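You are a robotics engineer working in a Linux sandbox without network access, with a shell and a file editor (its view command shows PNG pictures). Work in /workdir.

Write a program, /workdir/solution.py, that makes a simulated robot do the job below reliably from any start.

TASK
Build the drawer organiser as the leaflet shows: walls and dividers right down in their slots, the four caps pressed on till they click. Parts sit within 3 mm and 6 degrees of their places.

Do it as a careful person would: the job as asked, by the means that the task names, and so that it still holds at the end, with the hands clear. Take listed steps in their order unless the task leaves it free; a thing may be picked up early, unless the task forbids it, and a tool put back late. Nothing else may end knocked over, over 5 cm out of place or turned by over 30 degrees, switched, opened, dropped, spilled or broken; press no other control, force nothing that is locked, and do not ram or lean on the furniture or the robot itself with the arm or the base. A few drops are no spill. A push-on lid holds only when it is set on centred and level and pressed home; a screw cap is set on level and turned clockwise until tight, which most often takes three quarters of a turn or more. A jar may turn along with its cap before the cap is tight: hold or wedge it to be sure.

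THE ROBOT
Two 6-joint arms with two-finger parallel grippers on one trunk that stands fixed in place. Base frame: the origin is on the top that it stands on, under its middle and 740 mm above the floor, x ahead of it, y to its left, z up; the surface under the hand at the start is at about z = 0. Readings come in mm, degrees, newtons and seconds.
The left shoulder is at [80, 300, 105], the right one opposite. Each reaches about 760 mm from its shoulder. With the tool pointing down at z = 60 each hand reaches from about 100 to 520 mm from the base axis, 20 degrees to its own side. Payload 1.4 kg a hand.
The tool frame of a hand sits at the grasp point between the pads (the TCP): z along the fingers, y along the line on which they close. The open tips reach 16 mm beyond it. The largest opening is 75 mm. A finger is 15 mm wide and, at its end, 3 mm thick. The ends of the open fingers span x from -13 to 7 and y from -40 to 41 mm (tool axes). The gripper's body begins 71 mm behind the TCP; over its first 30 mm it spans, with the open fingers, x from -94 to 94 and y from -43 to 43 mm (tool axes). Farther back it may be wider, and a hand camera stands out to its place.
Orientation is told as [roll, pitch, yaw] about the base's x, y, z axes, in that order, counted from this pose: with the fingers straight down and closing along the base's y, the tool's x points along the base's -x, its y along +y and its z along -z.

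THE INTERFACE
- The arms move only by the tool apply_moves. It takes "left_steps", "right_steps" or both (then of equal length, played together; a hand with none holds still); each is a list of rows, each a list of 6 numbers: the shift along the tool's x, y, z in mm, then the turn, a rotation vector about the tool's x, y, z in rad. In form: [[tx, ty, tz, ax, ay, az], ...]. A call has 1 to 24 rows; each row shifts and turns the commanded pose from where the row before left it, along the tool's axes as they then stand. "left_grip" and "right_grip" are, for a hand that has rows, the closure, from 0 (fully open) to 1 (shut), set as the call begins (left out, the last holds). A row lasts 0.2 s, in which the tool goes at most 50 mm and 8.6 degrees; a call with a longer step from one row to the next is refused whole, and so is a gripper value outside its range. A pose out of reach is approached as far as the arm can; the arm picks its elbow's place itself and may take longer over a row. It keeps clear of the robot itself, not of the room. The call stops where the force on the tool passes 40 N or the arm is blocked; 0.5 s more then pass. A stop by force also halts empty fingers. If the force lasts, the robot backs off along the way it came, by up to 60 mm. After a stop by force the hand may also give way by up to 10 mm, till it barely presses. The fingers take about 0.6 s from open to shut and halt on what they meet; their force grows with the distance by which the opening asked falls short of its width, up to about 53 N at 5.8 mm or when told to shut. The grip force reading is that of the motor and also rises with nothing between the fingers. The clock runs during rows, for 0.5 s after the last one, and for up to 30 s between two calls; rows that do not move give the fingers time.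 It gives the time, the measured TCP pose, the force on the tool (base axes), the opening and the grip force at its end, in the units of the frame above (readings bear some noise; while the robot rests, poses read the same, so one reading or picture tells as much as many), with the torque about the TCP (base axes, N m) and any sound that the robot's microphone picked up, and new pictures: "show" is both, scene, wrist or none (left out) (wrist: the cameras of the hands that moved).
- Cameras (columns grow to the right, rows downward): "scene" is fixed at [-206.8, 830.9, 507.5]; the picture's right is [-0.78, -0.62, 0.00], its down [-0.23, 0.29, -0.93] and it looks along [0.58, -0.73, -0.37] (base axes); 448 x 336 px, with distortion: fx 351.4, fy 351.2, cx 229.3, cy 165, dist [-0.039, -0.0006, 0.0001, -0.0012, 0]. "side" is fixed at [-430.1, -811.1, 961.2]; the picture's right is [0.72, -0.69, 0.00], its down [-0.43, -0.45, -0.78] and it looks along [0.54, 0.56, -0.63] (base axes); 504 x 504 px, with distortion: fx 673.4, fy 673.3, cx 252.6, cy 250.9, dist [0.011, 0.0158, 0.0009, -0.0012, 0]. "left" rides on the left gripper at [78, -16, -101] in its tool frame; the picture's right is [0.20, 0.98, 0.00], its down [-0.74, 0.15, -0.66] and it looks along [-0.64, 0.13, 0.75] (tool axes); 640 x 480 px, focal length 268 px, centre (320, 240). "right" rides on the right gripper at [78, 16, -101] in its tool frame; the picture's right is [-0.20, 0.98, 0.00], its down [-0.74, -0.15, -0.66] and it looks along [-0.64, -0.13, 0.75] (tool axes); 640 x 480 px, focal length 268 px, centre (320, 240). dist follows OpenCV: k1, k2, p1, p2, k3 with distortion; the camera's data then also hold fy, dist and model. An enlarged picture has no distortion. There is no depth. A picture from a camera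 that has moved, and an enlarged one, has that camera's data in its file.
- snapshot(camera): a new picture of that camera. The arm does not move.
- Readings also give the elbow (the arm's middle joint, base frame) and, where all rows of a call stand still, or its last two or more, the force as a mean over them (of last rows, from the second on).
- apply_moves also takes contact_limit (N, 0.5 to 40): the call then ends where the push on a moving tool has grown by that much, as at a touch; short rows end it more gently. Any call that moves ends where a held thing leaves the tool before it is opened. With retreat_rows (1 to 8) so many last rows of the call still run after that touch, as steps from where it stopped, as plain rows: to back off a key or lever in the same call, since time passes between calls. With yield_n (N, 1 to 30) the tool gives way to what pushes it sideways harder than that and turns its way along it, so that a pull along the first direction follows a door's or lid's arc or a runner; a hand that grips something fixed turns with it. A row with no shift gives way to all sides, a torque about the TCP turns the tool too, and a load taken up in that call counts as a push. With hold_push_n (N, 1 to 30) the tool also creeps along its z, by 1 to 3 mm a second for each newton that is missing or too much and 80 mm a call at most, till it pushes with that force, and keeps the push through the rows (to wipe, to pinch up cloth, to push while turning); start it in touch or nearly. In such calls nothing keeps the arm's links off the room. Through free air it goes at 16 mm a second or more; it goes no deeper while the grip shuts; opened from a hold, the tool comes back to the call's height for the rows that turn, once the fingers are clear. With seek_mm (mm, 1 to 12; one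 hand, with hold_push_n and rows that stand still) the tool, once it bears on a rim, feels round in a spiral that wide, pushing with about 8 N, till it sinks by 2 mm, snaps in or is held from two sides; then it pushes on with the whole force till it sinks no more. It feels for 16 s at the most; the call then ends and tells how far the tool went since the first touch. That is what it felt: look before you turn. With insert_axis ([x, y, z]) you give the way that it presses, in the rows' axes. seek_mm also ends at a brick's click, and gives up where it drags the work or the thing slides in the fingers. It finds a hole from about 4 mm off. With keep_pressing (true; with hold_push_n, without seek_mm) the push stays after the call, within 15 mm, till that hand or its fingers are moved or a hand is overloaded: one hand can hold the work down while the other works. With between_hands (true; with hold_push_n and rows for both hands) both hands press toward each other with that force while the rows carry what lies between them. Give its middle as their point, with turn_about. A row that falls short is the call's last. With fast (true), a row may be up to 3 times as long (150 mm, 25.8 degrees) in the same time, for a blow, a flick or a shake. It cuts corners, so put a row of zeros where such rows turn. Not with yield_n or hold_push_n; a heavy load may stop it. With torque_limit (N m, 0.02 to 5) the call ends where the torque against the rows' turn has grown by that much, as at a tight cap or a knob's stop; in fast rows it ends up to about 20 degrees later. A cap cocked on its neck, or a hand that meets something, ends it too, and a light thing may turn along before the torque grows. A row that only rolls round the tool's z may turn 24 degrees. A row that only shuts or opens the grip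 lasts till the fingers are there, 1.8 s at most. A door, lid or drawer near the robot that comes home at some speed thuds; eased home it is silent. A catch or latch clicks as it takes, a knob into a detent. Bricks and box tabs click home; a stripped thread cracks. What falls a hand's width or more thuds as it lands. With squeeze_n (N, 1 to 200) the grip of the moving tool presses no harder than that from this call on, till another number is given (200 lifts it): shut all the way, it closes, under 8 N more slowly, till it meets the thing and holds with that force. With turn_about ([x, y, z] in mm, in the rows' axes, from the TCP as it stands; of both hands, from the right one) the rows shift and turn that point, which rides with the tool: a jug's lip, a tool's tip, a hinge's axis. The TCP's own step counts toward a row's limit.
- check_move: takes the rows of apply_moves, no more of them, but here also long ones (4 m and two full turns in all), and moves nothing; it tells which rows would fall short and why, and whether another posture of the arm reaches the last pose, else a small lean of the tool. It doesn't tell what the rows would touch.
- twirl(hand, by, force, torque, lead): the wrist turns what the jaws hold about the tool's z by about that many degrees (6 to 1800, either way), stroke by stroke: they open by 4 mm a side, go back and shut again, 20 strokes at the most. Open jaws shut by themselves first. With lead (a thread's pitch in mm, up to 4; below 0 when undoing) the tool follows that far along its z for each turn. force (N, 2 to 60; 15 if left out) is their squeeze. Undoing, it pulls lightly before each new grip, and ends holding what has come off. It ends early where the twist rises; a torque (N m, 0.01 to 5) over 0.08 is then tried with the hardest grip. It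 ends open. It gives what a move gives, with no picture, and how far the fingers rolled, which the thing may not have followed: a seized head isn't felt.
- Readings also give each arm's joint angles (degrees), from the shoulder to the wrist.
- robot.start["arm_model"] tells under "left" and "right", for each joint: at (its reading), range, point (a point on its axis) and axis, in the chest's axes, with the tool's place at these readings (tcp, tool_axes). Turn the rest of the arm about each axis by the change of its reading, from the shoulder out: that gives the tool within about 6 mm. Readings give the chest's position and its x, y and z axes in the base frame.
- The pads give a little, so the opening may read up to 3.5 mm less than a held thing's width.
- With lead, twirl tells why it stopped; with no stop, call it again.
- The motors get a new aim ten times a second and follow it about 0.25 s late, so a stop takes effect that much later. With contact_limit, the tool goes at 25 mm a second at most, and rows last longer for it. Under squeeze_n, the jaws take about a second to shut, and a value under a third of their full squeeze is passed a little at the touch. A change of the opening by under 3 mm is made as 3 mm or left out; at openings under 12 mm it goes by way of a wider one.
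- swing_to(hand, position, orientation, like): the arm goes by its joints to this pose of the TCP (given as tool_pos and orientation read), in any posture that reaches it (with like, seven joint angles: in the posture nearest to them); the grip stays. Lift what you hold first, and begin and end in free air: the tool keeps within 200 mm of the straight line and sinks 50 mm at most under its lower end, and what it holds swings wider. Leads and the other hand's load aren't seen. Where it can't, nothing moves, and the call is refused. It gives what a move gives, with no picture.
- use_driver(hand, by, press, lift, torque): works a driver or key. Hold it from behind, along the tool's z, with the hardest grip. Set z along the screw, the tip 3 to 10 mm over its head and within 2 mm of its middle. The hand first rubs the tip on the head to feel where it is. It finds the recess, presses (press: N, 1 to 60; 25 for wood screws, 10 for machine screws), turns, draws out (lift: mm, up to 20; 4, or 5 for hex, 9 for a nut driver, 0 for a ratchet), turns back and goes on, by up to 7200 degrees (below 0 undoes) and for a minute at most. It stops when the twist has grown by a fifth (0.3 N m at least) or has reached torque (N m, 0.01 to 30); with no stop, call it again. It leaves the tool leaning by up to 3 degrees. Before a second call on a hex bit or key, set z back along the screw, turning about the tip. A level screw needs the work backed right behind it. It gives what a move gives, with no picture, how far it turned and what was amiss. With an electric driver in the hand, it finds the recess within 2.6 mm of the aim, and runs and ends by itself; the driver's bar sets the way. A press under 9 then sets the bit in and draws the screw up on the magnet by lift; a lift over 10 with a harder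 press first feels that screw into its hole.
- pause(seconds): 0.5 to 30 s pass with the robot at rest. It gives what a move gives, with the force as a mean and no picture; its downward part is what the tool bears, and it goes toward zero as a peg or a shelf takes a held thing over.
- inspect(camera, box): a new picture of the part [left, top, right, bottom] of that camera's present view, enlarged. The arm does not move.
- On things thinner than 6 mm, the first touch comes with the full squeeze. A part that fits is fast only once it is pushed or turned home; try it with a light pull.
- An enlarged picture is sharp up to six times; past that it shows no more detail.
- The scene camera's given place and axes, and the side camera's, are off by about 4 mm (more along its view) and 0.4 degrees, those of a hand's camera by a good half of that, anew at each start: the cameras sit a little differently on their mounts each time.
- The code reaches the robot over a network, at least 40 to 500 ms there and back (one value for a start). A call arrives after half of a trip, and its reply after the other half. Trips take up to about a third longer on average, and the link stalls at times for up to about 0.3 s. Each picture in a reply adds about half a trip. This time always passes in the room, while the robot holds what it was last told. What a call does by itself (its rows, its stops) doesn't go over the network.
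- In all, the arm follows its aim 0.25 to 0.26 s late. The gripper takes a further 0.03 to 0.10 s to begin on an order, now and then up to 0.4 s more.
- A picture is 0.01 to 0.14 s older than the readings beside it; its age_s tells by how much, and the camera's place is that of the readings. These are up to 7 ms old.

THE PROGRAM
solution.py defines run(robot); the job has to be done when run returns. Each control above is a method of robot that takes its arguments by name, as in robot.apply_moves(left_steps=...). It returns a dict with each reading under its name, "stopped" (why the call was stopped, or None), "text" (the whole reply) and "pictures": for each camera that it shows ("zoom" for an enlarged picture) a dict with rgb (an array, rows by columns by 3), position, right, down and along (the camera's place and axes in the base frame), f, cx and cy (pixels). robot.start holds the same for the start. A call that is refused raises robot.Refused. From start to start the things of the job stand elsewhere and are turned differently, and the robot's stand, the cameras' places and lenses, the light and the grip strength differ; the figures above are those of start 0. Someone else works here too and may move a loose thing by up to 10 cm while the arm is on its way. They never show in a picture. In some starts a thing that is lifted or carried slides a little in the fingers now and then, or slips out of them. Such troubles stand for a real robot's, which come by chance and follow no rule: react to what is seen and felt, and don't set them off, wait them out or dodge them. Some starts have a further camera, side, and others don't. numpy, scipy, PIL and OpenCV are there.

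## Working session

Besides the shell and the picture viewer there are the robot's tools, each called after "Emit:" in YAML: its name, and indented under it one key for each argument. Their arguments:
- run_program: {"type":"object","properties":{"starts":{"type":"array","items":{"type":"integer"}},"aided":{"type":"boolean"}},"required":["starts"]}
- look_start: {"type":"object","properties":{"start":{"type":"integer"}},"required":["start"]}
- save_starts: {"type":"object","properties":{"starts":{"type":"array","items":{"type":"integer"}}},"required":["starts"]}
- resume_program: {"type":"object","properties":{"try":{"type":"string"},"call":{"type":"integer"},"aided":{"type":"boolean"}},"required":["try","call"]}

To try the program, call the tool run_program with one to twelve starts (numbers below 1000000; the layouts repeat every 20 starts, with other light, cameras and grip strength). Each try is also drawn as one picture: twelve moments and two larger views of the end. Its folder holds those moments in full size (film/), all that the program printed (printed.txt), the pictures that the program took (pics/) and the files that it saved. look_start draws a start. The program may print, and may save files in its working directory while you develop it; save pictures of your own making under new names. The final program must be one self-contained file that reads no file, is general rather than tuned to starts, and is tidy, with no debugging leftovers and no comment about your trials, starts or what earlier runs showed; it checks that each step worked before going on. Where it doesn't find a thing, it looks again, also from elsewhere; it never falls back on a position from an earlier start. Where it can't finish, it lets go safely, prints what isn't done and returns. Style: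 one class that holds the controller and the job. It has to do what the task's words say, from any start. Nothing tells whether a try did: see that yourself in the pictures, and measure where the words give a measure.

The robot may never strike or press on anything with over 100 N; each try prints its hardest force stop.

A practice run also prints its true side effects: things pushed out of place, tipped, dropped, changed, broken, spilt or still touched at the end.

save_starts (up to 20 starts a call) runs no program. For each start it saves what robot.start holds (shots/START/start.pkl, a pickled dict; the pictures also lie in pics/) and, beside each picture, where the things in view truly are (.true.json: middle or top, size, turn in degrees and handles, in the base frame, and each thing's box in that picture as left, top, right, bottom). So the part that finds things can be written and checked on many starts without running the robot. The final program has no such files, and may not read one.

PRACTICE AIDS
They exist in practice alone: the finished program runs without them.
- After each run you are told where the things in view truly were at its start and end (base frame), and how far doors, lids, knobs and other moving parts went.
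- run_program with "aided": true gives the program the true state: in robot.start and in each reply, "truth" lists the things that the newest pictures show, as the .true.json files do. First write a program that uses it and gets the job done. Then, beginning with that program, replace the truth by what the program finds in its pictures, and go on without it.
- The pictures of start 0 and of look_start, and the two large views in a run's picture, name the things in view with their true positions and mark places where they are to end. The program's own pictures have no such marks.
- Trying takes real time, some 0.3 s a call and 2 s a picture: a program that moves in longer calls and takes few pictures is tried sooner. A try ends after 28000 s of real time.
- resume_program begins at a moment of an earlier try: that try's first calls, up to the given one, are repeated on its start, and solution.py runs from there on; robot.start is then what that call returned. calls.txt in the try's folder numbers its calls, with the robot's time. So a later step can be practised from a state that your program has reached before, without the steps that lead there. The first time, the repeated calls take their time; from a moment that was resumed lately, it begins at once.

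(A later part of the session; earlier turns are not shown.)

View /workdir/dev/m.png

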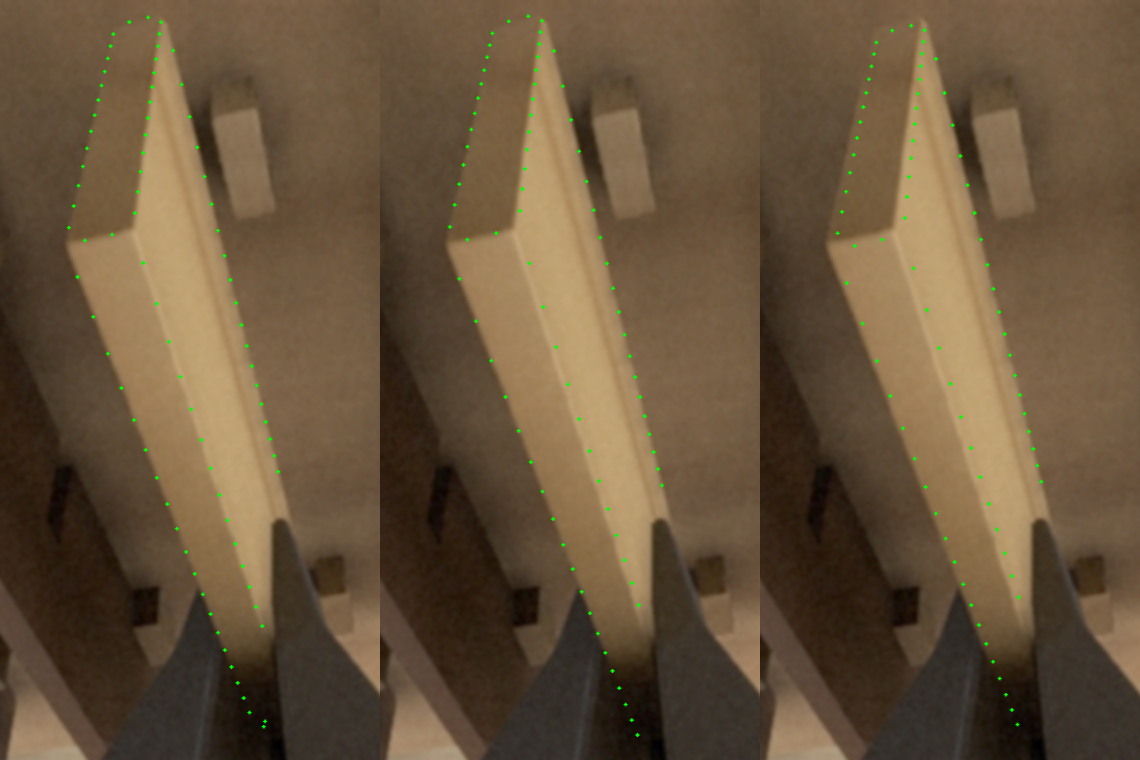

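```bash
cd /workdir; ls dev dev/src; wc -l dev/src/* dev/*.py; cat dev/build.sh
```

```text
dev:
base0.py
build.sh
cal1.pkl
cal1.py
cal2.py
cal3.pkl
cal3.py
cal4.py
dbg.py
devkit.py
ex1.py
ex1run.py
ex2run.py
kin.py
m.png
m2.png
mont.py
off.py
plot.py
src
summ.py
t.py
vis.py

dev/src:
a_geometry.py
b_shapes.py
c_vision.py
d_grasps.py
e_state.py
f_motion.py
i_insert.py
  152 dev/src/a_geometry.py
  156 dev/src/b_shapes.py
  206 dev/src/c_vision.py
   87 dev/src/d_grasps.py
  145 dev/src/e_state.py
  175 dev/src/f_motion.py
   54 dev/src/i_insert.py
   30 dev/base0.py
   21 dev/cal1.py
   41 dev/cal2.py
   19 dev/cal3.py
   50 dev/cal4.py
   21 dev/dbg.py
   31 dev/devkit.py
  118 dev/ex1.py
    6 dev/ex1run.py
   10 dev/ex2run.py
   67 dev/kin.py
   16 dev/mont.py
   45 dev/off.py
   15 dev/plot.py
    7 dev/summ.py
   12 dev/t.py
  115 dev/vis.py
 1599 total
#!/bin/bash
# build.sh [extra files appended after devkit]; without arguments: the final program
cd /workdir/dev
if [ $# = 0 ]; then cat src/*.py > ../solution.py; else cat src/*.py devkit.py "$@" > ../solution.py; fi
python3 -m py_compile ../solution.py && wc -l ../solution.py
```

```bash
cd /workdir/dev/src; cat a_geometry.py b_shapes.py
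```

```text
"""Builds the drawer organiser with two soft arms and their hand cameras.

Lengths are in mm and poses are 4 x 4 matrices; joint angles are in degrees, twists in radians.
The world frame is the base frame with the table top at z = 0.
"""
from itertools import product
from types import SimpleNamespace as Record

import cv2
import numpy as np
from scipy.linalg import block_diag
from scipy.spatial.transform import Rotation

RAD = np.pi / 180
EYE = np.eye(4)


# ---------------------------------------------------------------------------------------------
# Poses (all of these also take stacks)

def pose(rotation=np.eye(3), position=(0, 0, 0)):
    rotation, position = np.asarray(rotation), np.asarray(position)
    out = np.zeros(np.broadcast_shapes(rotation.shape[:-2], position.shape[:-1]) + (4, 4))
    out[..., :3, :3], out[..., :3, 3], out[..., 3, 3] = rotation, position, 1
    return out


def shift(x=0, y=0, z=0):
    return pose(position=np.stack(np.broadcast_arrays(x, y, z), -1))


def turn(axis, degrees):
    angle = np.radians(degrees)
    i, j = {"x": (1, 2), "y": (2, 0), "z": (0, 1)}[axis]
    out = np.tile(EYE, np.shape(angle) + (1, 1))
    out[..., i, i] = out[..., j, j] = np.cos(angle)
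    out[..., j, i], out[..., i, j] = np.sin(angle), -np.sin(angle)
    return out


def inverse(T):
    back = np.swapaxes(T[..., :3, :3], -1, -2)
    return pose(back, -(back @ T[..., :3, 3:])[..., 0])


def carry(T, points):
    return points @ np.swapaxes(T[..., :3, :3], -1, -2) + T[..., None, :3, 3]


def twist(step, centre=np.zeros(3)):
    """The motion that turns by step[3:] about centre and shifts it by step[:3]."""
    step = np.asarray(step, float)
    rotation = Rotation.from_rotvec(step[..., 3:]).as_matrix()
    return pose(rotation, centre + step[..., :3] - (rotation @ centre[..., None])[..., 0])


def untwist(T, centre=np.zeros(3)):
    return np.concatenate([T[..., :3, :3] @ centre + T[..., :3, 3] - centre,
                           Rotation.from_matrix(T[..., :3, :3]).as_rotvec()], -1)


def screws(frame, centre):
    """Columns: the twists about centre for 1 mm along and 1 degree about each axis of frame."""
    axes = frame[:3, :3]
    return np.block([[axes, np.cross(axes.T, centre - frame[:3, 3]).T * RAD],
                     [0 * axes, axes * RAD]])


def angle_between(A, B):
    cosine = ((A[..., :3, :3] * B[..., :3, :3]).sum((-1, -2)) - 1) / 2
    return np.degrees(np.arccos(np.clip(cosine, -1, 1)))


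def norm(vectors):
    return np.sqrt((vectors * vectors).sum(-1))


# ---------------------------------------------------------------------------------------------
# The arm

SIDE = {"left": 1, "right": -1}
DOWN = turn("y", 180)
UPPER_ARM, FOREARM, WRIST, ELBOW_BEND = 264.0, 252.3, 74.0, 13.76
TCP = np.array([44.0, 0, 166.3])
JOINT_AXES = [2, 1, 1, 1, 0, 2]
JOINT_LOW = np.array([-140, -88, 2, -88, -88, -118])
JOINT_HIGH = np.array([140, 118, 175, 88, 88, 118])
STIFFNESS = np.array([80, 80, 80, 10, 10, 10]) * RAD  # N m per degree
FRICTION = .2  # degrees by which a joint trails its command

# One arm's calibration: joint offsets, sag under the hand's weight, backlash, a local rest
# that fades as the joints travel, the camera's mount, and the arm's foot.
OFFSET, SAG, PLAY, LOCAL, MOUNT, FOOT = (slice(i, i + 6) for i in range(0, 36, 6))
ARM_DOUBT = np.array([1.2, .6, .8, 2.5, 2, 3, .01, .5, .4, 1.5, 2.2, .3,
                      .1, .03, .03, .04, .04, .08, .04, .04, .05, .08, .08, .08,
                      1.5, 1.5, 4, .25, .25, .25, 4, 4, 5, .7, .9, .01])
CAMERA = {hand: pose(Rotation.from_matrix([[.2029 * s, -.7386, -.6429], [.9792, .153 * s, .1332 * s],
                                           [0, -.6566, .7543]]).as_matrix(), (78, -16 * s, -101))
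          for hand, s in SIDE.items()}


def links(hand, joints):
    """The frames of the six joints and of the tool."""
    a, b, c, d, e, f = np.moveaxis(np.asarray(joints, float), -1, 0)
    frames = [shift(60, 300 * SIDE[hand], 105) @ turn("z", a)]
    for step in (shift(20) @ turn("y", b), shift(z=UPPER_ARM) @ turn("y", c - ELBOW_BEND),
                 shift(z=FOREARM) @ turn("y", d + ELBOW_BEND - 180),
                 shift(z=-WRIST) @ turn("x", e), turn("z", f), DOWN @ shift(*TCP)):
        frames.append(frames[-1] @ step)
    return frames


def solve_joints(hand, tool):
    """The joint angles that put the tool there; NaN beyond the arm's length."""
    wrist = tool[..., :3, 3] - tool[..., :3, :3] @ TCP - [60, 300 * SIDE[hand], 105]
    swing = np.arctan2(wrist[..., 1], wrist[..., 0])
    rest = turn("z", -swing / RAD) @ tool @ DOWN
    pitch = np.arctan2(rest[..., 0, 2], rest[..., 2, 2])
    lean = np.arcsin(np.clip(-rest[..., 1, 2], -1, 1))
    roll = np.arctan2(rest[..., 1, 0], rest[..., 1, 1])
    out = norm(wrist[..., :2]) - 20 + WRIST * np.sin(pitch)
    up = wrist[..., 2] + WRIST * np.cos(pitch)
    cosine = (out ** 2 + up ** 2 - UPPER_ARM ** 2 - FOREARM ** 2) / (2 * UPPER_ARM * FOREARM)
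    elbow = np.arccos(np.where(np.abs(cosine) < .97, cosine, np.nan))
    shoulder = np.arctan2(out, up) - np.arctan2(FOREARM * np.sin(elbow),
                                                UPPER_ARM + FOREARM * np.cos(elbow))
    joints = np.stack([swing, shoulder, elbow, pitch + np.pi - shoulder - elbow, lean, roll], -1)
    return joints / RAD + [0, 0, ELBOW_BEND, -ELBOW_BEND, 0, 0]


def joint_room(joints):
    return np.nan_to_num(np.minimum(joints - JOINT_LOW, JOINT_HIGH - joints).min(-1), nan=-99)


def jacobian(frames, centre):
    """Columns: the twists about centre for one degree of each joint."""
    return np.array([screws(frame, centre)[:, 3 + axis]
                     for frame, axis in zip(frames, JOINT_AXES)]).T


def weight_levers(hand, joints):
    """How far the hand's weight acts from each joint's axis, in metres."""
    frames = links(hand, joints)
    weight = (frames[-1] @ [-40, 0, -110, 1])[..., :3]
    return np.stack([np.cross(frame[..., :3, axis], frame[..., :3, 3] - weight)[..., 2]
                     for frame, axis in zip(frames, JOINT_AXES)], -1) / 1000


def tool_reading(reply, hand):
    rotation = Rotation.from_euler("xyz", reply[hand + "_orientation"], degrees=True)
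    return pose(rotation.as_matrix(), reply[hand + "_tool_pos"]) @ DOWN


# ---------------------------------------------------------------------------------------------
# Shapes: edges to match in pictures, and boxes that hide things and must not be hit

def square(half_x, half_y, z, x=0, y=0):
    return [(x + a * half_x, y + b * half_y, z) for a, b in ((1, 1), (-1, 1), (-1, -1), (1, -1))]


def loft(*loops):
    """The edges of closed loops and of the bars that join each loop to the next."""
    rims = [(loop[i - 1], loop[i]) for loop in loops for i in range(len(loop))]
    return rims + [bar for a, b in zip(loops, loops[1:]) for bar in zip(a, b)]


def make_shape(edges, boxes, spacing, solids=None):
    """solids are fewer boxes, for collisions."""
    points, directions = [], []
    for a, b in np.array(edges, float):
        length = norm(b - a)
        if length > 2.5:
            count = max(2, round(length / spacing))
            points.append(a + np.outer((np.arange(count) + .75) / (count + .5), b - a))
            directions.append(np.tile((b - a) / length, (count, 1)))
    boxes = np.array(boxes, float)
    low, high = boxes[:, 0].min(0), boxes[:, 1].max(0)
    return Record(edges=np.array(edges, float), points=np.vstack(points), boxes=boxes,
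                  directions=np.vstack(directions), middle=(low + high) / 2,
                  radius=norm(high - low) / 2, sight=None,
                  solids=boxes if solids is None else np.array(solids, float))


def bottom_shape():
    edges = loft(square(135, 100, 0), square(135, 100, 12))
    for x, y, _ in square(123, 88, 0):
        edges += loft(square(6.3, 6.3, 12, x, y)) * 2
    return make_shape(edges, [[(-135, -100, 0), (135, 100, 12)]], 4)


def post_shape():
    """Grooves face +x and +y; z = 0 is the shoulder over the peg."""
    g = 3.3
    outline = [(-12, -12), (12, -12), (12, -g), (6, -g), (6, g), (12, g),
               (12, 12), (g, 12), (g, 6), (-g, 6), (-g, 12), (-12, 12)]
    edges = (loft(*([(x, y, z) for x, y in outline] for z in (0, 55))) + loft(square(4.2, 4.2, 55))
             + loft(square(6, 6, 0), square(6, 6, -7.5), square(4.5, 4.5, -9)))
    return make_shape(edges, [[(-12, -12, 0), (12, -g, 55)], [(-12, -12, 0), (-g, 12, 55)],
                              [(g, g, 0), (12, 12, 55)], [(-6, -6, -7.5), (6, 6, 55)],
                              [(-4.5, -4.5, -9), (4.5, 4.5, 0)]], 2.5,
                      [[(-12, -12, 0), (12, 12, 55)], [(-6, -6, -9), (6, 6, 0)]])


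def cap_shape():
    edges = loft(square(12, 12, 0), square(12, 12, 9)) + loft(square(4, 4, 0), square(4, 4, -8))
    return make_shape(edges, [[(-12, -12, 0), (12, 12, 9)], [(-4, -4, -8), (4, 4, 1)]], 2)


def panel_shape(length, foot, top_notches=(), low_notches=()):
    """A 6 mm board along x; its lower half is foot long."""
    def notch(x, z, way):
        return [(x + a * way, z - b * way) for a, b in
                ((4.9, 0), (3.4, 1.5), (3.4, 27.5), (-3.4, 27.5), (-3.4, 1.5), (-4.9, 0))]

    def half(end, notches):
        stops = [-end, *(x + side for x in notches for side in (-3.4, 3.4)), end]
        return zip(stops[::2], stops[1::2])

    end = [(foot / 2 - 1.5, 0), (foot / 2, 1.5)]
    end += [(foot / 2, 27.5), (length / 2, 27.5)] * (length > foot) + [(length / 2, 55)]
    outline = ([p for x in low_notches for p in notch(x, 0, -1)] + end
               + [p for x in top_notches[::-1] for p in notch(x, 55, 1)]
               + [(-x, z) for x, z in end[::-1]])
    boxes = ([[(a, -3, 0), (b, 3, 28)] for a, b in half(foot / 2, low_notches)]
             + [[(a, -3, 27.5), (b, 3, 55)] for a, b in half(length / 2, top_notches)])
    return make_shape(loft(*([(x, y, z) for x, z in outline] for y in (-3, 3))), boxes, 4,
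                      [[(-length / 2, -3, 0), (length / 2, 3, 55)]])


def joined(pieces):
    """One shape from (shape, pose) pairs that are square to each other."""
    edges = np.vstack([carry(T, shape.edges) for shape, T in pieces])
    boxes = np.vstack([np.sort(carry(T, shape.boxes), 1) for shape, T in pieces])
    solids = np.vstack([np.sort(carry(T, shape.solids), 1) for shape, T in pieces])
    return make_shape(edges, boxes, 4, solids)


def block_shape(*boxes):
    edges = [edge for (a, b, c), (d, e, f) in boxes for edge in loft(
        *(square((d - a) / 2, (e - b) / 2, z, (a + d) / 2, (b + e) / 2) for z in (c, f)))]
    return make_shape(edges, boxes, 5)


def rack_shape(half_width, front, back, rows, holders, strips=()):
    """A board with pairs of holders for rows of panels, and strips for posts and caps."""
    return block_shape([(-half_width, front, 0), (half_width, back, 9)],
                       *([(x - 8, y + side - 3.5, 9), (x + 8, y + side + 3.5, 21)]
                         for x in (-holders, holders) for y in rows for side in (-7, 7)),
                       *([(-112, y - 13, 9), (112, y + 13, 18)] for y in strips))


def blocked(origins, targets, boxes):
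    """Whether one of the boxes lies between each origin and its target."""
    way = targets - origins
    scale = 1 / np.where(np.abs(way) < 1e-9, 1e-9, way)[..., None, :]
    a = (boxes[:, 0] + .1 - origins[..., None, :]) * scale
    b = (boxes[:, 1] - .1 - origins[..., None, :]) * scale
    enter, leave = np.minimum(a, b).max(-1), np.maximum(a, b).min(-1)
    return ((enter < leave) & (enter < 1) & (leave > 0)).any(-1)


def sphere_points(count):
    z = 1 - (2 * np.arange(count) + 1) / count
    angle = np.arange(count) * np.pi * (3 - 5 ** .5)
    return np.c_[np.sqrt(1 - z * z) * np.cos(angle), np.sqrt(1 - z * z) * np.sin(angle), z]


COMPASS = sphere_points(300)


def sight_table(shape):
    """A thinned set of the shape's edge points, and which of them show from each COMPASS way."""
    if shape.sight is None:
        pick = np.random.default_rng(0).permutation(len(shape.points))[:240]
        eyes = shape.middle + COMPASS * max(250, 2 * shape.radius)
        shows = ~blocked(eyes[:, None], shape.points[pick], shape.boxes)
        shape.sight = np.float32(shape.points[pick]), np.float32(shape.directions[pick]), shows
    return shape.sight


BAYS = (-70.2, -16, 45.8)
SHAPES = {"bottom": bottom_shape(), "post": post_shape(), "cap": cap_shape(),
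          "long wall": panel_shape(233, 233, BAYS), "short wall": panel_shape(163, 163, (0,)),
          "long divider": panel_shape(252, 239, BAYS),
          "cross divider": panel_shape(182, 169, (), (0,))}



# Each kind's places in the bottom's frame, and the turns that leave it as it is.
CORNERS = [shift(x, y, 12) @ turn("z", 180 + 90 * i) for i, (x, y, _) in enumerate(square(123, 88, 0))]
PLACES = {"post": CORNERS,
          "long wall": [shift(0, y, 12) for y in (-88, 88)],
          "short wall": [shift(x, 0, 12) @ turn("z", 90) for x in (-123, 123)],
          "long divider": [shift(0, 0, 12)],
          "cross divider": [shift(x, 0, 12) @ turn("z", 90) for x in BAYS],
          "cap": [shift(z=55) @ corner for corner in CORNERS]}
ALIKE = {kind: turn("z", np.arange(0, 360, step)) for kind, step in (
    ("post", 360), ("long wall", 360), ("short wall", 180), ("long divider", 360),
    ("cross divider", 180), ("cap", 90))}
STEPS = (("post",), ("long wall", "short wall"), ("long divider",), ("cross divider",), ("cap",))

# The height over its seat at which a part enters, the points that enter first, and, for parts
# without a chamfer, the edges or corners with which they may lean in.
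ENTRY = {kind: {"post": 9, "cap": 8}.get(kind, 55) for kind in PLACES}
FEET = {kind: np.array([(0, 0, -ENTRY[kind])] if ENTRY[kind] < 55 else
                       [(x, 0, 0) for x in np.sort(SHAPES[kind].solids[0, :, 0])]) for kind in PLACES}
LEADS = {kind: np.array(square(4, 4, -8) if kind == "cap" else [(0, 3, 0), (0, -3, 0)])
         for kind in ("long wall", "short wall", "cap")}
```

```bash
cd /workdir/dev/src; cat c_vision.py d_grasps.py
```

```text
# ---------------------------------------------------------------------------------------------
# Matching shapes to pictures

FINGER_HULL = np.array([(x, thickness * outer, z) for outer in (0, 1) for x, z, thickness in (
    (5.5, 16, 3), (-7, 16, 3), (6.5, -10, 8), (-31, -10, 8), (-45, -25, 13), (6.5, -52, 24),
    (-70, -52, 24), (6.5, -68, 27))])


def make_view(picture, camera, hand, opening):
    """A hand camera's picture. free masks the gripper out; between does so for what it holds."""
    image = cv2.GaussianBlur(np.float32(picture["rgb"]), (0, 0), .8)
    view = Record(image=image, focal=picture["f"], pose=CAMERA[hand], hand=hand, distances=None,
                  centre=np.array([picture["cx"], picture["cy"]]) - .5,
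                  free=np.zeros(image.shape[:2], np.uint8))
    zoom = view.focal / 268
    view.free[2:-2, 2:-2] = 1
    near, far = (project(view, (FINGER_HULL + [0, opening / 2, 0]) * [1, side * SIDE[hand], 1])[0]
                 for side in (-1, 1))
    body = np.array(square(225, 100, 0, 0, 200))[:, :2] * zoom + view.centre
    for outline in (body, near, far):
        view.between = view.free.copy()
        hull = cv2.convexHull(np.int32(outline))
        cv2.fillPoly(view.free, [hull], 0)
        cv2.polylines(view.free, [hull], True, 0, int(4 + 6 * zoom))
    view.pose = camera
    return view


def of_held(view):
    return Record(**{**vars(view), "free": view.between, "distances": None})


def project(view, points):
    local = (points - view.pose[:3, 3]) @ view.pose[:3, :3]
    depth = np.maximum(local[..., 2], 1)
    return local[..., :2] / depth[..., None] * view.focal + view.centre, depth


def on_level(view, pixels, z):
    """Where the rays through these pixels meet the level z."""
    flat = (np.asarray(pixels, float) - view.centre) / view.focal
    rays = np.concatenate([flat, np.ones_like(flat[..., :1])], -1) @ view.pose[:3, :3].T
    return view.pose[:3, 3] + rays * (z - view.pose[2, 3]) / np.minimum(rays[..., 2:], -1e-3)


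def pixel_index(view, columns, rows):
    height, width = view.free.shape
    return (np.clip(rows + .5, 0, height - 1).astype(np.int32) * width
            + np.clip(columns + .5, 0, width - 1).astype(np.int32))


def look_up(view, layer, points):
    pixels = project(view, points)[0]
    return layer.ravel()[pixel_index(view, pixels[..., 0], pixels[..., 1])]


def edge_distances(view):
    """For eight directions, each pixel's distance to the next edge that runs that way."""
    if view.distances is None:
        dx, dy = (cv2.Sobel(view.image, cv2.CV_32F, *order) / 8 for order in ((1, 0), (0, 1)))
        xx, xy, yy = (cv2.GaussianBlur((a * b).sum(2), (0, 0), .7)
                      for a, b in ((dx, dx), (dx, dy), (dy, dy)))
        across, size = np.arctan2(2 * xy, xx - yy) / 2, np.hypot(2 * xy, xx - yy) ** .5
        crest = cv2.Canny(np.int16(100 * size * np.cos(across)), np.int16(100 * size * np.sin(across)),
                          1, 1, L2gradient=True) > 0
        contrast = size / (view.image.mean(2) + 30)
        crest &= (contrast > max(.015, 2.5 * np.median(contrast))) & (view.free > 0)
        way = across / np.pi * 8 + 4
        view.distances = np.stack([np.uint8(np.minimum(255, 4 * cv2.distanceTransform(
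            np.uint8(~(crest & (np.abs((way - k + 4) % 8 - 4) < 1))), cv2.DIST_L2, 3)))
            for k in range(8)]).ravel()
    return view.distances


def support(views, shape, poses, slack):
    """For each pose, the share of the shape's edges that lie within about slack mm of an edge."""
    points, directions, shows = sight_table(shape)
    hits = count = 0
    for view in views:
        local = np.float32(inverse(view.pose) @ poses)
        eye = inverse(local)[:, :3, 3] - shape.middle
        seen = shows[(eye @ COMPASS.T).argmax(1)]
        which, point = np.nonzero(seen)
        x, y, z = ((local[:, k, :3] @ points.T + local[:, k, 3:])[seen] for k in range(3))
        dx, dy, dz = ((local[:, k, :3] @ directions.T)[seen] for k in range(3))
        z = np.maximum(z, 1)
        x, y, focal = x / z, y / z, float(view.focal)
        way = np.rint(np.arctan2(dy - y * dz, dx - x * dz) * (8 / np.pi)).astype(np.int32) & 7
        index = pixel_index(view, x * focal + float(view.centre[0]), y * focal + float(view.centre[1]))
        miss = edge_distances(view)[way * view.free.size + index] / np.maximum(5, 4 * slack * focal / z)
        free = view.free.ravel()[index]
        hits = hits + np.bincount(which, free / (1 + miss * miss), len(poses))
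        count = count + np.bincount(which, .15 + .85 * free, len(poses))
    return hits / count


def climb(score, poses, middle, spread, slack, keep=12, brood=60, rounds=6):
    """Improves the best poses by random steps that shrink; returns them, best first."""
    random = np.random.default_rng(0)
    poses = poses[np.argsort(-score(poses, slack))[:keep]]
    for shrink in .62 ** np.arange(rounds):
        steps = random.normal(size=(len(poses), brood, spread.shape[1])) @ spread.T * shrink
        steps[:, 0] = 0
        centres = pose(position=carry(poses, middle[None]))
        trials = (centres @ twist(steps.reshape(-1, 6)).reshape(-1, brood, 4, 4)
                  @ inverse(centres) @ poses[:, None])
        scores = score(trials.reshape(-1, 4, 4), slack * shrink).reshape(-1, brood)
        poses, scores = trials[np.arange(len(poses)), scores.argmax(1)], scores.max(1)
    order = np.argsort(-scores)
    return poses[order], scores[order]


def visible_edges(view, shape, T, others=()):
    """Indices of the shape's edge points that the view shows."""
    points = carry(T, shape.points)
    index = np.flatnonzero(look_up(view, view.free, points))
    for cover, where in ((shape, T), *others):
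        back = inverse(where)
        index = index[~blocked(carry(back, view.pose[None, :3, 3]), carry(back, points[index]),
                               cover.boxes)]
    return index


def edge_offsets(view, pixels, normals, reach):
    """Looks along each normal for edges; returns their offsets and how clear they are."""
    steps = np.arange(-reach - 2, reach + 3)
    along = np.c_[normals[:, 1], -normals[:, 0]][:, None, None] * np.arange(-2, 3)[:, None]
    grid = np.float32(pixels[:, None, None] + steps[:, None, None] * normals[:, None, None] + along)
    patch = cv2.remap(view.image, grid.reshape(len(pixels), -1, 2), None, cv2.INTER_LINEAR,
                      borderMode=cv2.BORDER_REPLICATE).reshape(len(pixels), -1, 5, 3)
    profile = patch.mean(2)
    slope = norm(profile[:, 2:] - profile[:, :-2]) / 2
    before, here, after = slope[:, :-2], slope[:, 1:-1], slope[:, 2:]
    peak = np.clip((before - after) / (2 * np.minimum(before - 2 * here + after, -1e-6)), -.5, .5)
    slant = norm(patch[:, 2:-2, 4] - patch[:, 2:-2, 0]) / 4
    contrast = np.maximum(here - 1.5 * slant, 0) / (profile[:, 2:-2].mean(2) + 30)
    clear = contrast ** 2 / (contrast ** 2 + .02 ** 2)
    return steps[2:-2] + peak, np.where((here > before) & (here >= after), clear, 0)


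def refine(views, shape, T, spread, others=(), reaches=(6, 4, 3, 2, 2)):
    """Fits the pose to the edges; spread's columns are the expected twists about its middle."""
    start, middle = T, carry(T, shape.middle[None])[0]
    state = np.zeros(spread.shape[1])
    shown = [(view, visible_edges(view, shape, T, others)) for view in views]
    for reach in reaches:
        information, pull, hits, count = np.zeros((6, 6)), np.zeros(6), 0, 0
        for view, index in shown:
            if len(index) < 3:
                continue
            points = carry(T, shape.points[index])
            pixels, depth = project(view, points)
            along = project(view, points + .1 * shape.directions[index] @ T[:3, :3].T)[0] - pixels
            normals = np.c_[-along[:, 1], along[:, 0]] / (norm(along)[:, None] + 1e-9)
            offsets, weights = edge_offsets(view, pixels, normals, reach)
            near = 1 / (1 + (offsets / (.35 * reach)) ** 2)
            best = np.arange(len(index)), (weights * near).argmax(1)
            offsets, weights, near = offsets[best], weights[best], near[best]
            planes = np.c_[normals * view.focal, -(normals * (pixels - view.centre)).sum(1)]
            rows = planes @ view.pose[:3, :3].T / depth[:, None]
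            rows = np.c_[rows, np.cross(points - middle - spread[:3] @ state, rows)]
            information += rows.T @ (rows * (weights * near ** 2)[:, None])
            pull += rows.T @ (weights * near ** 2 * offsets)
            hits += (weights * (np.abs(offsets) < 1.2)).sum()
            count += len(index)
        state += np.linalg.solve(spread.T @ information @ spread + np.eye(len(state)),
                                 spread.T @ pull - state)
        T = twist(spread @ state, middle) @ start
    return Record(pose=T, quality=hits / max(count, 1), count=count, information=information,
                  strain=norm(state))


def locate(views, shape, T, spread, others=()):
    """Like refine, after a search over all of the spread."""
    middle = carry(T, shape.middle[None])[0]
    size = norm(norm(spread[:3])) + .6 * shape.radius * norm(norm(spread[3:]))
    steps = np.random.default_rng(0).normal(size=(int(np.clip(300 * size, 300, 4000)), spread.shape[1]))
    poses, _ = climb(lambda poses, slack: support(views, shape, poses, slack),
                     twist(steps @ spread.T, middle) @ T, shape.middle, spread / 2, size / 4,
                     rounds=5 if size < 6 else 8)
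    fits = [refine(views, shape, start, spread, others) for start in (T, poses[0])]
    return max(fits, key=lambda fit: fit.quality)


def doubts(x, y, z, roll, pitch, yaw, frame=EYE):
    """A spread from the doubts, in mm and degrees, along and about the axes of frame."""
    return block_diag(frame[:3, :3], frame[:3, :3] * RAD) * [x, y, z, roll, pitch, yaw]


def chroma(view):
    """Log brightness, blueness and greenness."""
    red, green, blue = np.moveaxis(np.log(view.image + 8), 2, 0)
    return np.dstack([green, blue - red, 2 * green - red - blue])


def cover(views, layers, points, poses):
    """For each pose, the mean of the views' layers where the points fall."""
    points = carry(np.float32(poses), np.float32(points))
    return np.mean([look_up(view, layer, points).mean(-1) for view, layer in zip(views, layers)], 0)


def soften(view, mask, blur):
    """The mask as a smooth layer that is undecided where the view shows nothing."""
    return cv2.GaussianBlur(np.float32(np.where(view.free, mask, .5)), (0, 0), blur)


# ---------------------------------------------------------------------------------------------
# Room for the hand, and ways to hold each kind of part

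FINGER = np.array([(x, r, z, r) for z, r, low, high, count in (
    (14.5, 1.5, -6.5, 4, 4), (10, 2, -10, 4, 4), (5, 2.5, -14, 3.5, 4), (-1, 3, -19, 3, 5),
    (-8, 4, -24, 2.5, 5), (-17, 5.5, -30, 1, 5), (-28, 7.5, -39, -1, 4), (-40, 10, -50, -3.5, 4),
    (-55, 12, -93, -5.5, 6)) for x in np.linspace(low, high, count)])
PALM = np.array([(x, y, -73, 12) for x in np.linspace(-90, -4, 5) for y in (-33, -11, 11, 33)]
                + [(-44, 0, z, 38) for z in (-105, -135, -165)] + [(15, 0, -120, 14), (45, 0, -120, 14)])
PAD = np.array([(x, 0, z) for x in (-5.5, -2.5, .5, 3.5) for z in np.arange(-9.5, 16, 3)])
PAD_CELL = 9.0  # mm^2 of pad for each of its points


def hand_spheres(hand, opening):
    """Rows of x, y, z and radius in the tool's frame."""
    finger = FINGER + [0, opening / 2, 0, 0]
    return np.vstack([finger, finger * [1, -1, 1, 1], PALM, [82, -16 * SIDE[hand], -105, 20]])


def make_room(pieces):
    """The solids of (shape, pose) pairs, ready for distance queries."""
    return Record(frames=np.array([inverse(T @ shift(*box.mean(0))) for shape, T in pieces
                                   for box in shape.solids], np.float32).reshape(-1, 4, 4),
                  halves=np.array([(box[1] - box[0]) / 2 for shape, _ in pieces
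                                   for box in shape.solids], np.float32).reshape(-1, 3))


def clearance(room, poses, spheres, table=True, enough=40):
    """For each pose, the least gap between the spheres and the room's solids or the table."""
    centres, radii = carry(np.float32(poses), np.float32(spheres[:, :3])), np.float32(spheres[:, 3])
    least = np.minimum((centres[..., 2] - radii).min(-1) if table else enough, enough) + 0 * poses[:, 0, 0]
    if not len(poses):
        return least
    low, high = centres.min((0, 1)), centres.max((0, 1))
    for frame, half in zip(room.frames, room.halves):
        middle = inverse(frame)[:3, 3]
        reach = np.abs(frame[:3, :3]).T @ half + radii.max() + enough
        if (middle + reach > low).all() and (middle - reach < high).all():
            x, y, z = (np.abs(centres @ frame[k, :3] + frame[k, 3]) - half[k] for k in range(3))
            gap = (np.sqrt(np.maximum(x, 0) ** 2 + np.maximum(y, 0) ** 2 + np.maximum(z, 0) ** 2)
                   + np.minimum(np.maximum(np.maximum(x, y), z), 0))
            least = np.minimum(least, (gap - radii).min(-1))
    return least


def make_grasps(kind):
    """Tool poses in the part's frame, with the width and the cost of each grip."""
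    shape = SHAPES[kind]
    if kind == "post":
        sides, tilts, spots, width, wanted = 4, range(-180, 180, 10), product([0], (10, 20, 30, 40)), 24, 230
    elif kind == "cap":
        sides, tilts, spots, width, wanted = 4, range(-180, 180, 10), product([0], (3, 4.5, 6, 7.5, 9)), 24, 110
    else:
        along = np.arange(-105, 106, 15)
        sides, tilts, width, wanted = 2, range(-60, 61, 10), 6, 280
        spots = product(along[np.abs(along) < shape.radius - 15], (28, 38))
    poses = np.array([turn("z", 360 / sides * side) @ shift(x, 0, z) @ turn("y", tilt) @ DOWN @ shift(z=-11)
                      for (x, z), side, tilt in product(spots, range(sides), tilts)])
    boxes = shape.boxes if width == 6 else shape.solids[:1]
    pads = carry(poses, PAD)[:, :, None]
    area = PAD_CELL * ((pads > boxes[:, 0]) & (pads < boxes[:, 1])).all(-1).any(-1).sum(-1)
    palm = clearance(make_room([(shape, EYE)]), poses, hand_spheres("left", 0)[2 * len(FINGER):], False)
    lever = norm((carry(poses, np.array([[0, 0, 5]]))[:, 0] - shape.middle)[:, :2])
    keep = (area > .55 * wanted) & (palm > 6)
    cost = 3 * np.maximum(0, 1 - area / wanted) + (lever / 70) ** 2
    return Record(poses=poses[keep], cost=cost[keep], width=width)


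GRASPS = {kind: make_grasps(kind) for kind in PLACES}


# The robot's own feet and its camera mast.
ROBOT = block_shape([(15, 260, 0), (105, 340, 150)], [(15, -340, 0), (105, -260, 150)],
                    [(-60, -60, 0), (90, 60, 130)], [(-60, -40, 0), (50, 40, 400)])
REST = np.array([55, -25, 105, 70, 0, 0])
MIRROR = {"left": np.ones(6), "right": np.array([-1, 1, 1, 1, -1, -1])}

LEAN = 10
WIGGLES = np.array([shift(x, y) @ turn("z", yaw) for x, y, yaw in (
    (0, 4, 0), (3, 0, 1), (0, -4, 0), (-3, 0, -1), (0, 0, 0))])


def leaning(lead, degrees, ahead, z):
    """Tilts a part about the edge or corner lead so that this is lowest, and shifts it that way."""
    way = lead * [1, 1, 0] / norm(lead[:2])
    return twist(np.r_[ahead * way + [0, 0, z], np.cross([0, 0, 1], way) * degrees * RAD], lead)
```

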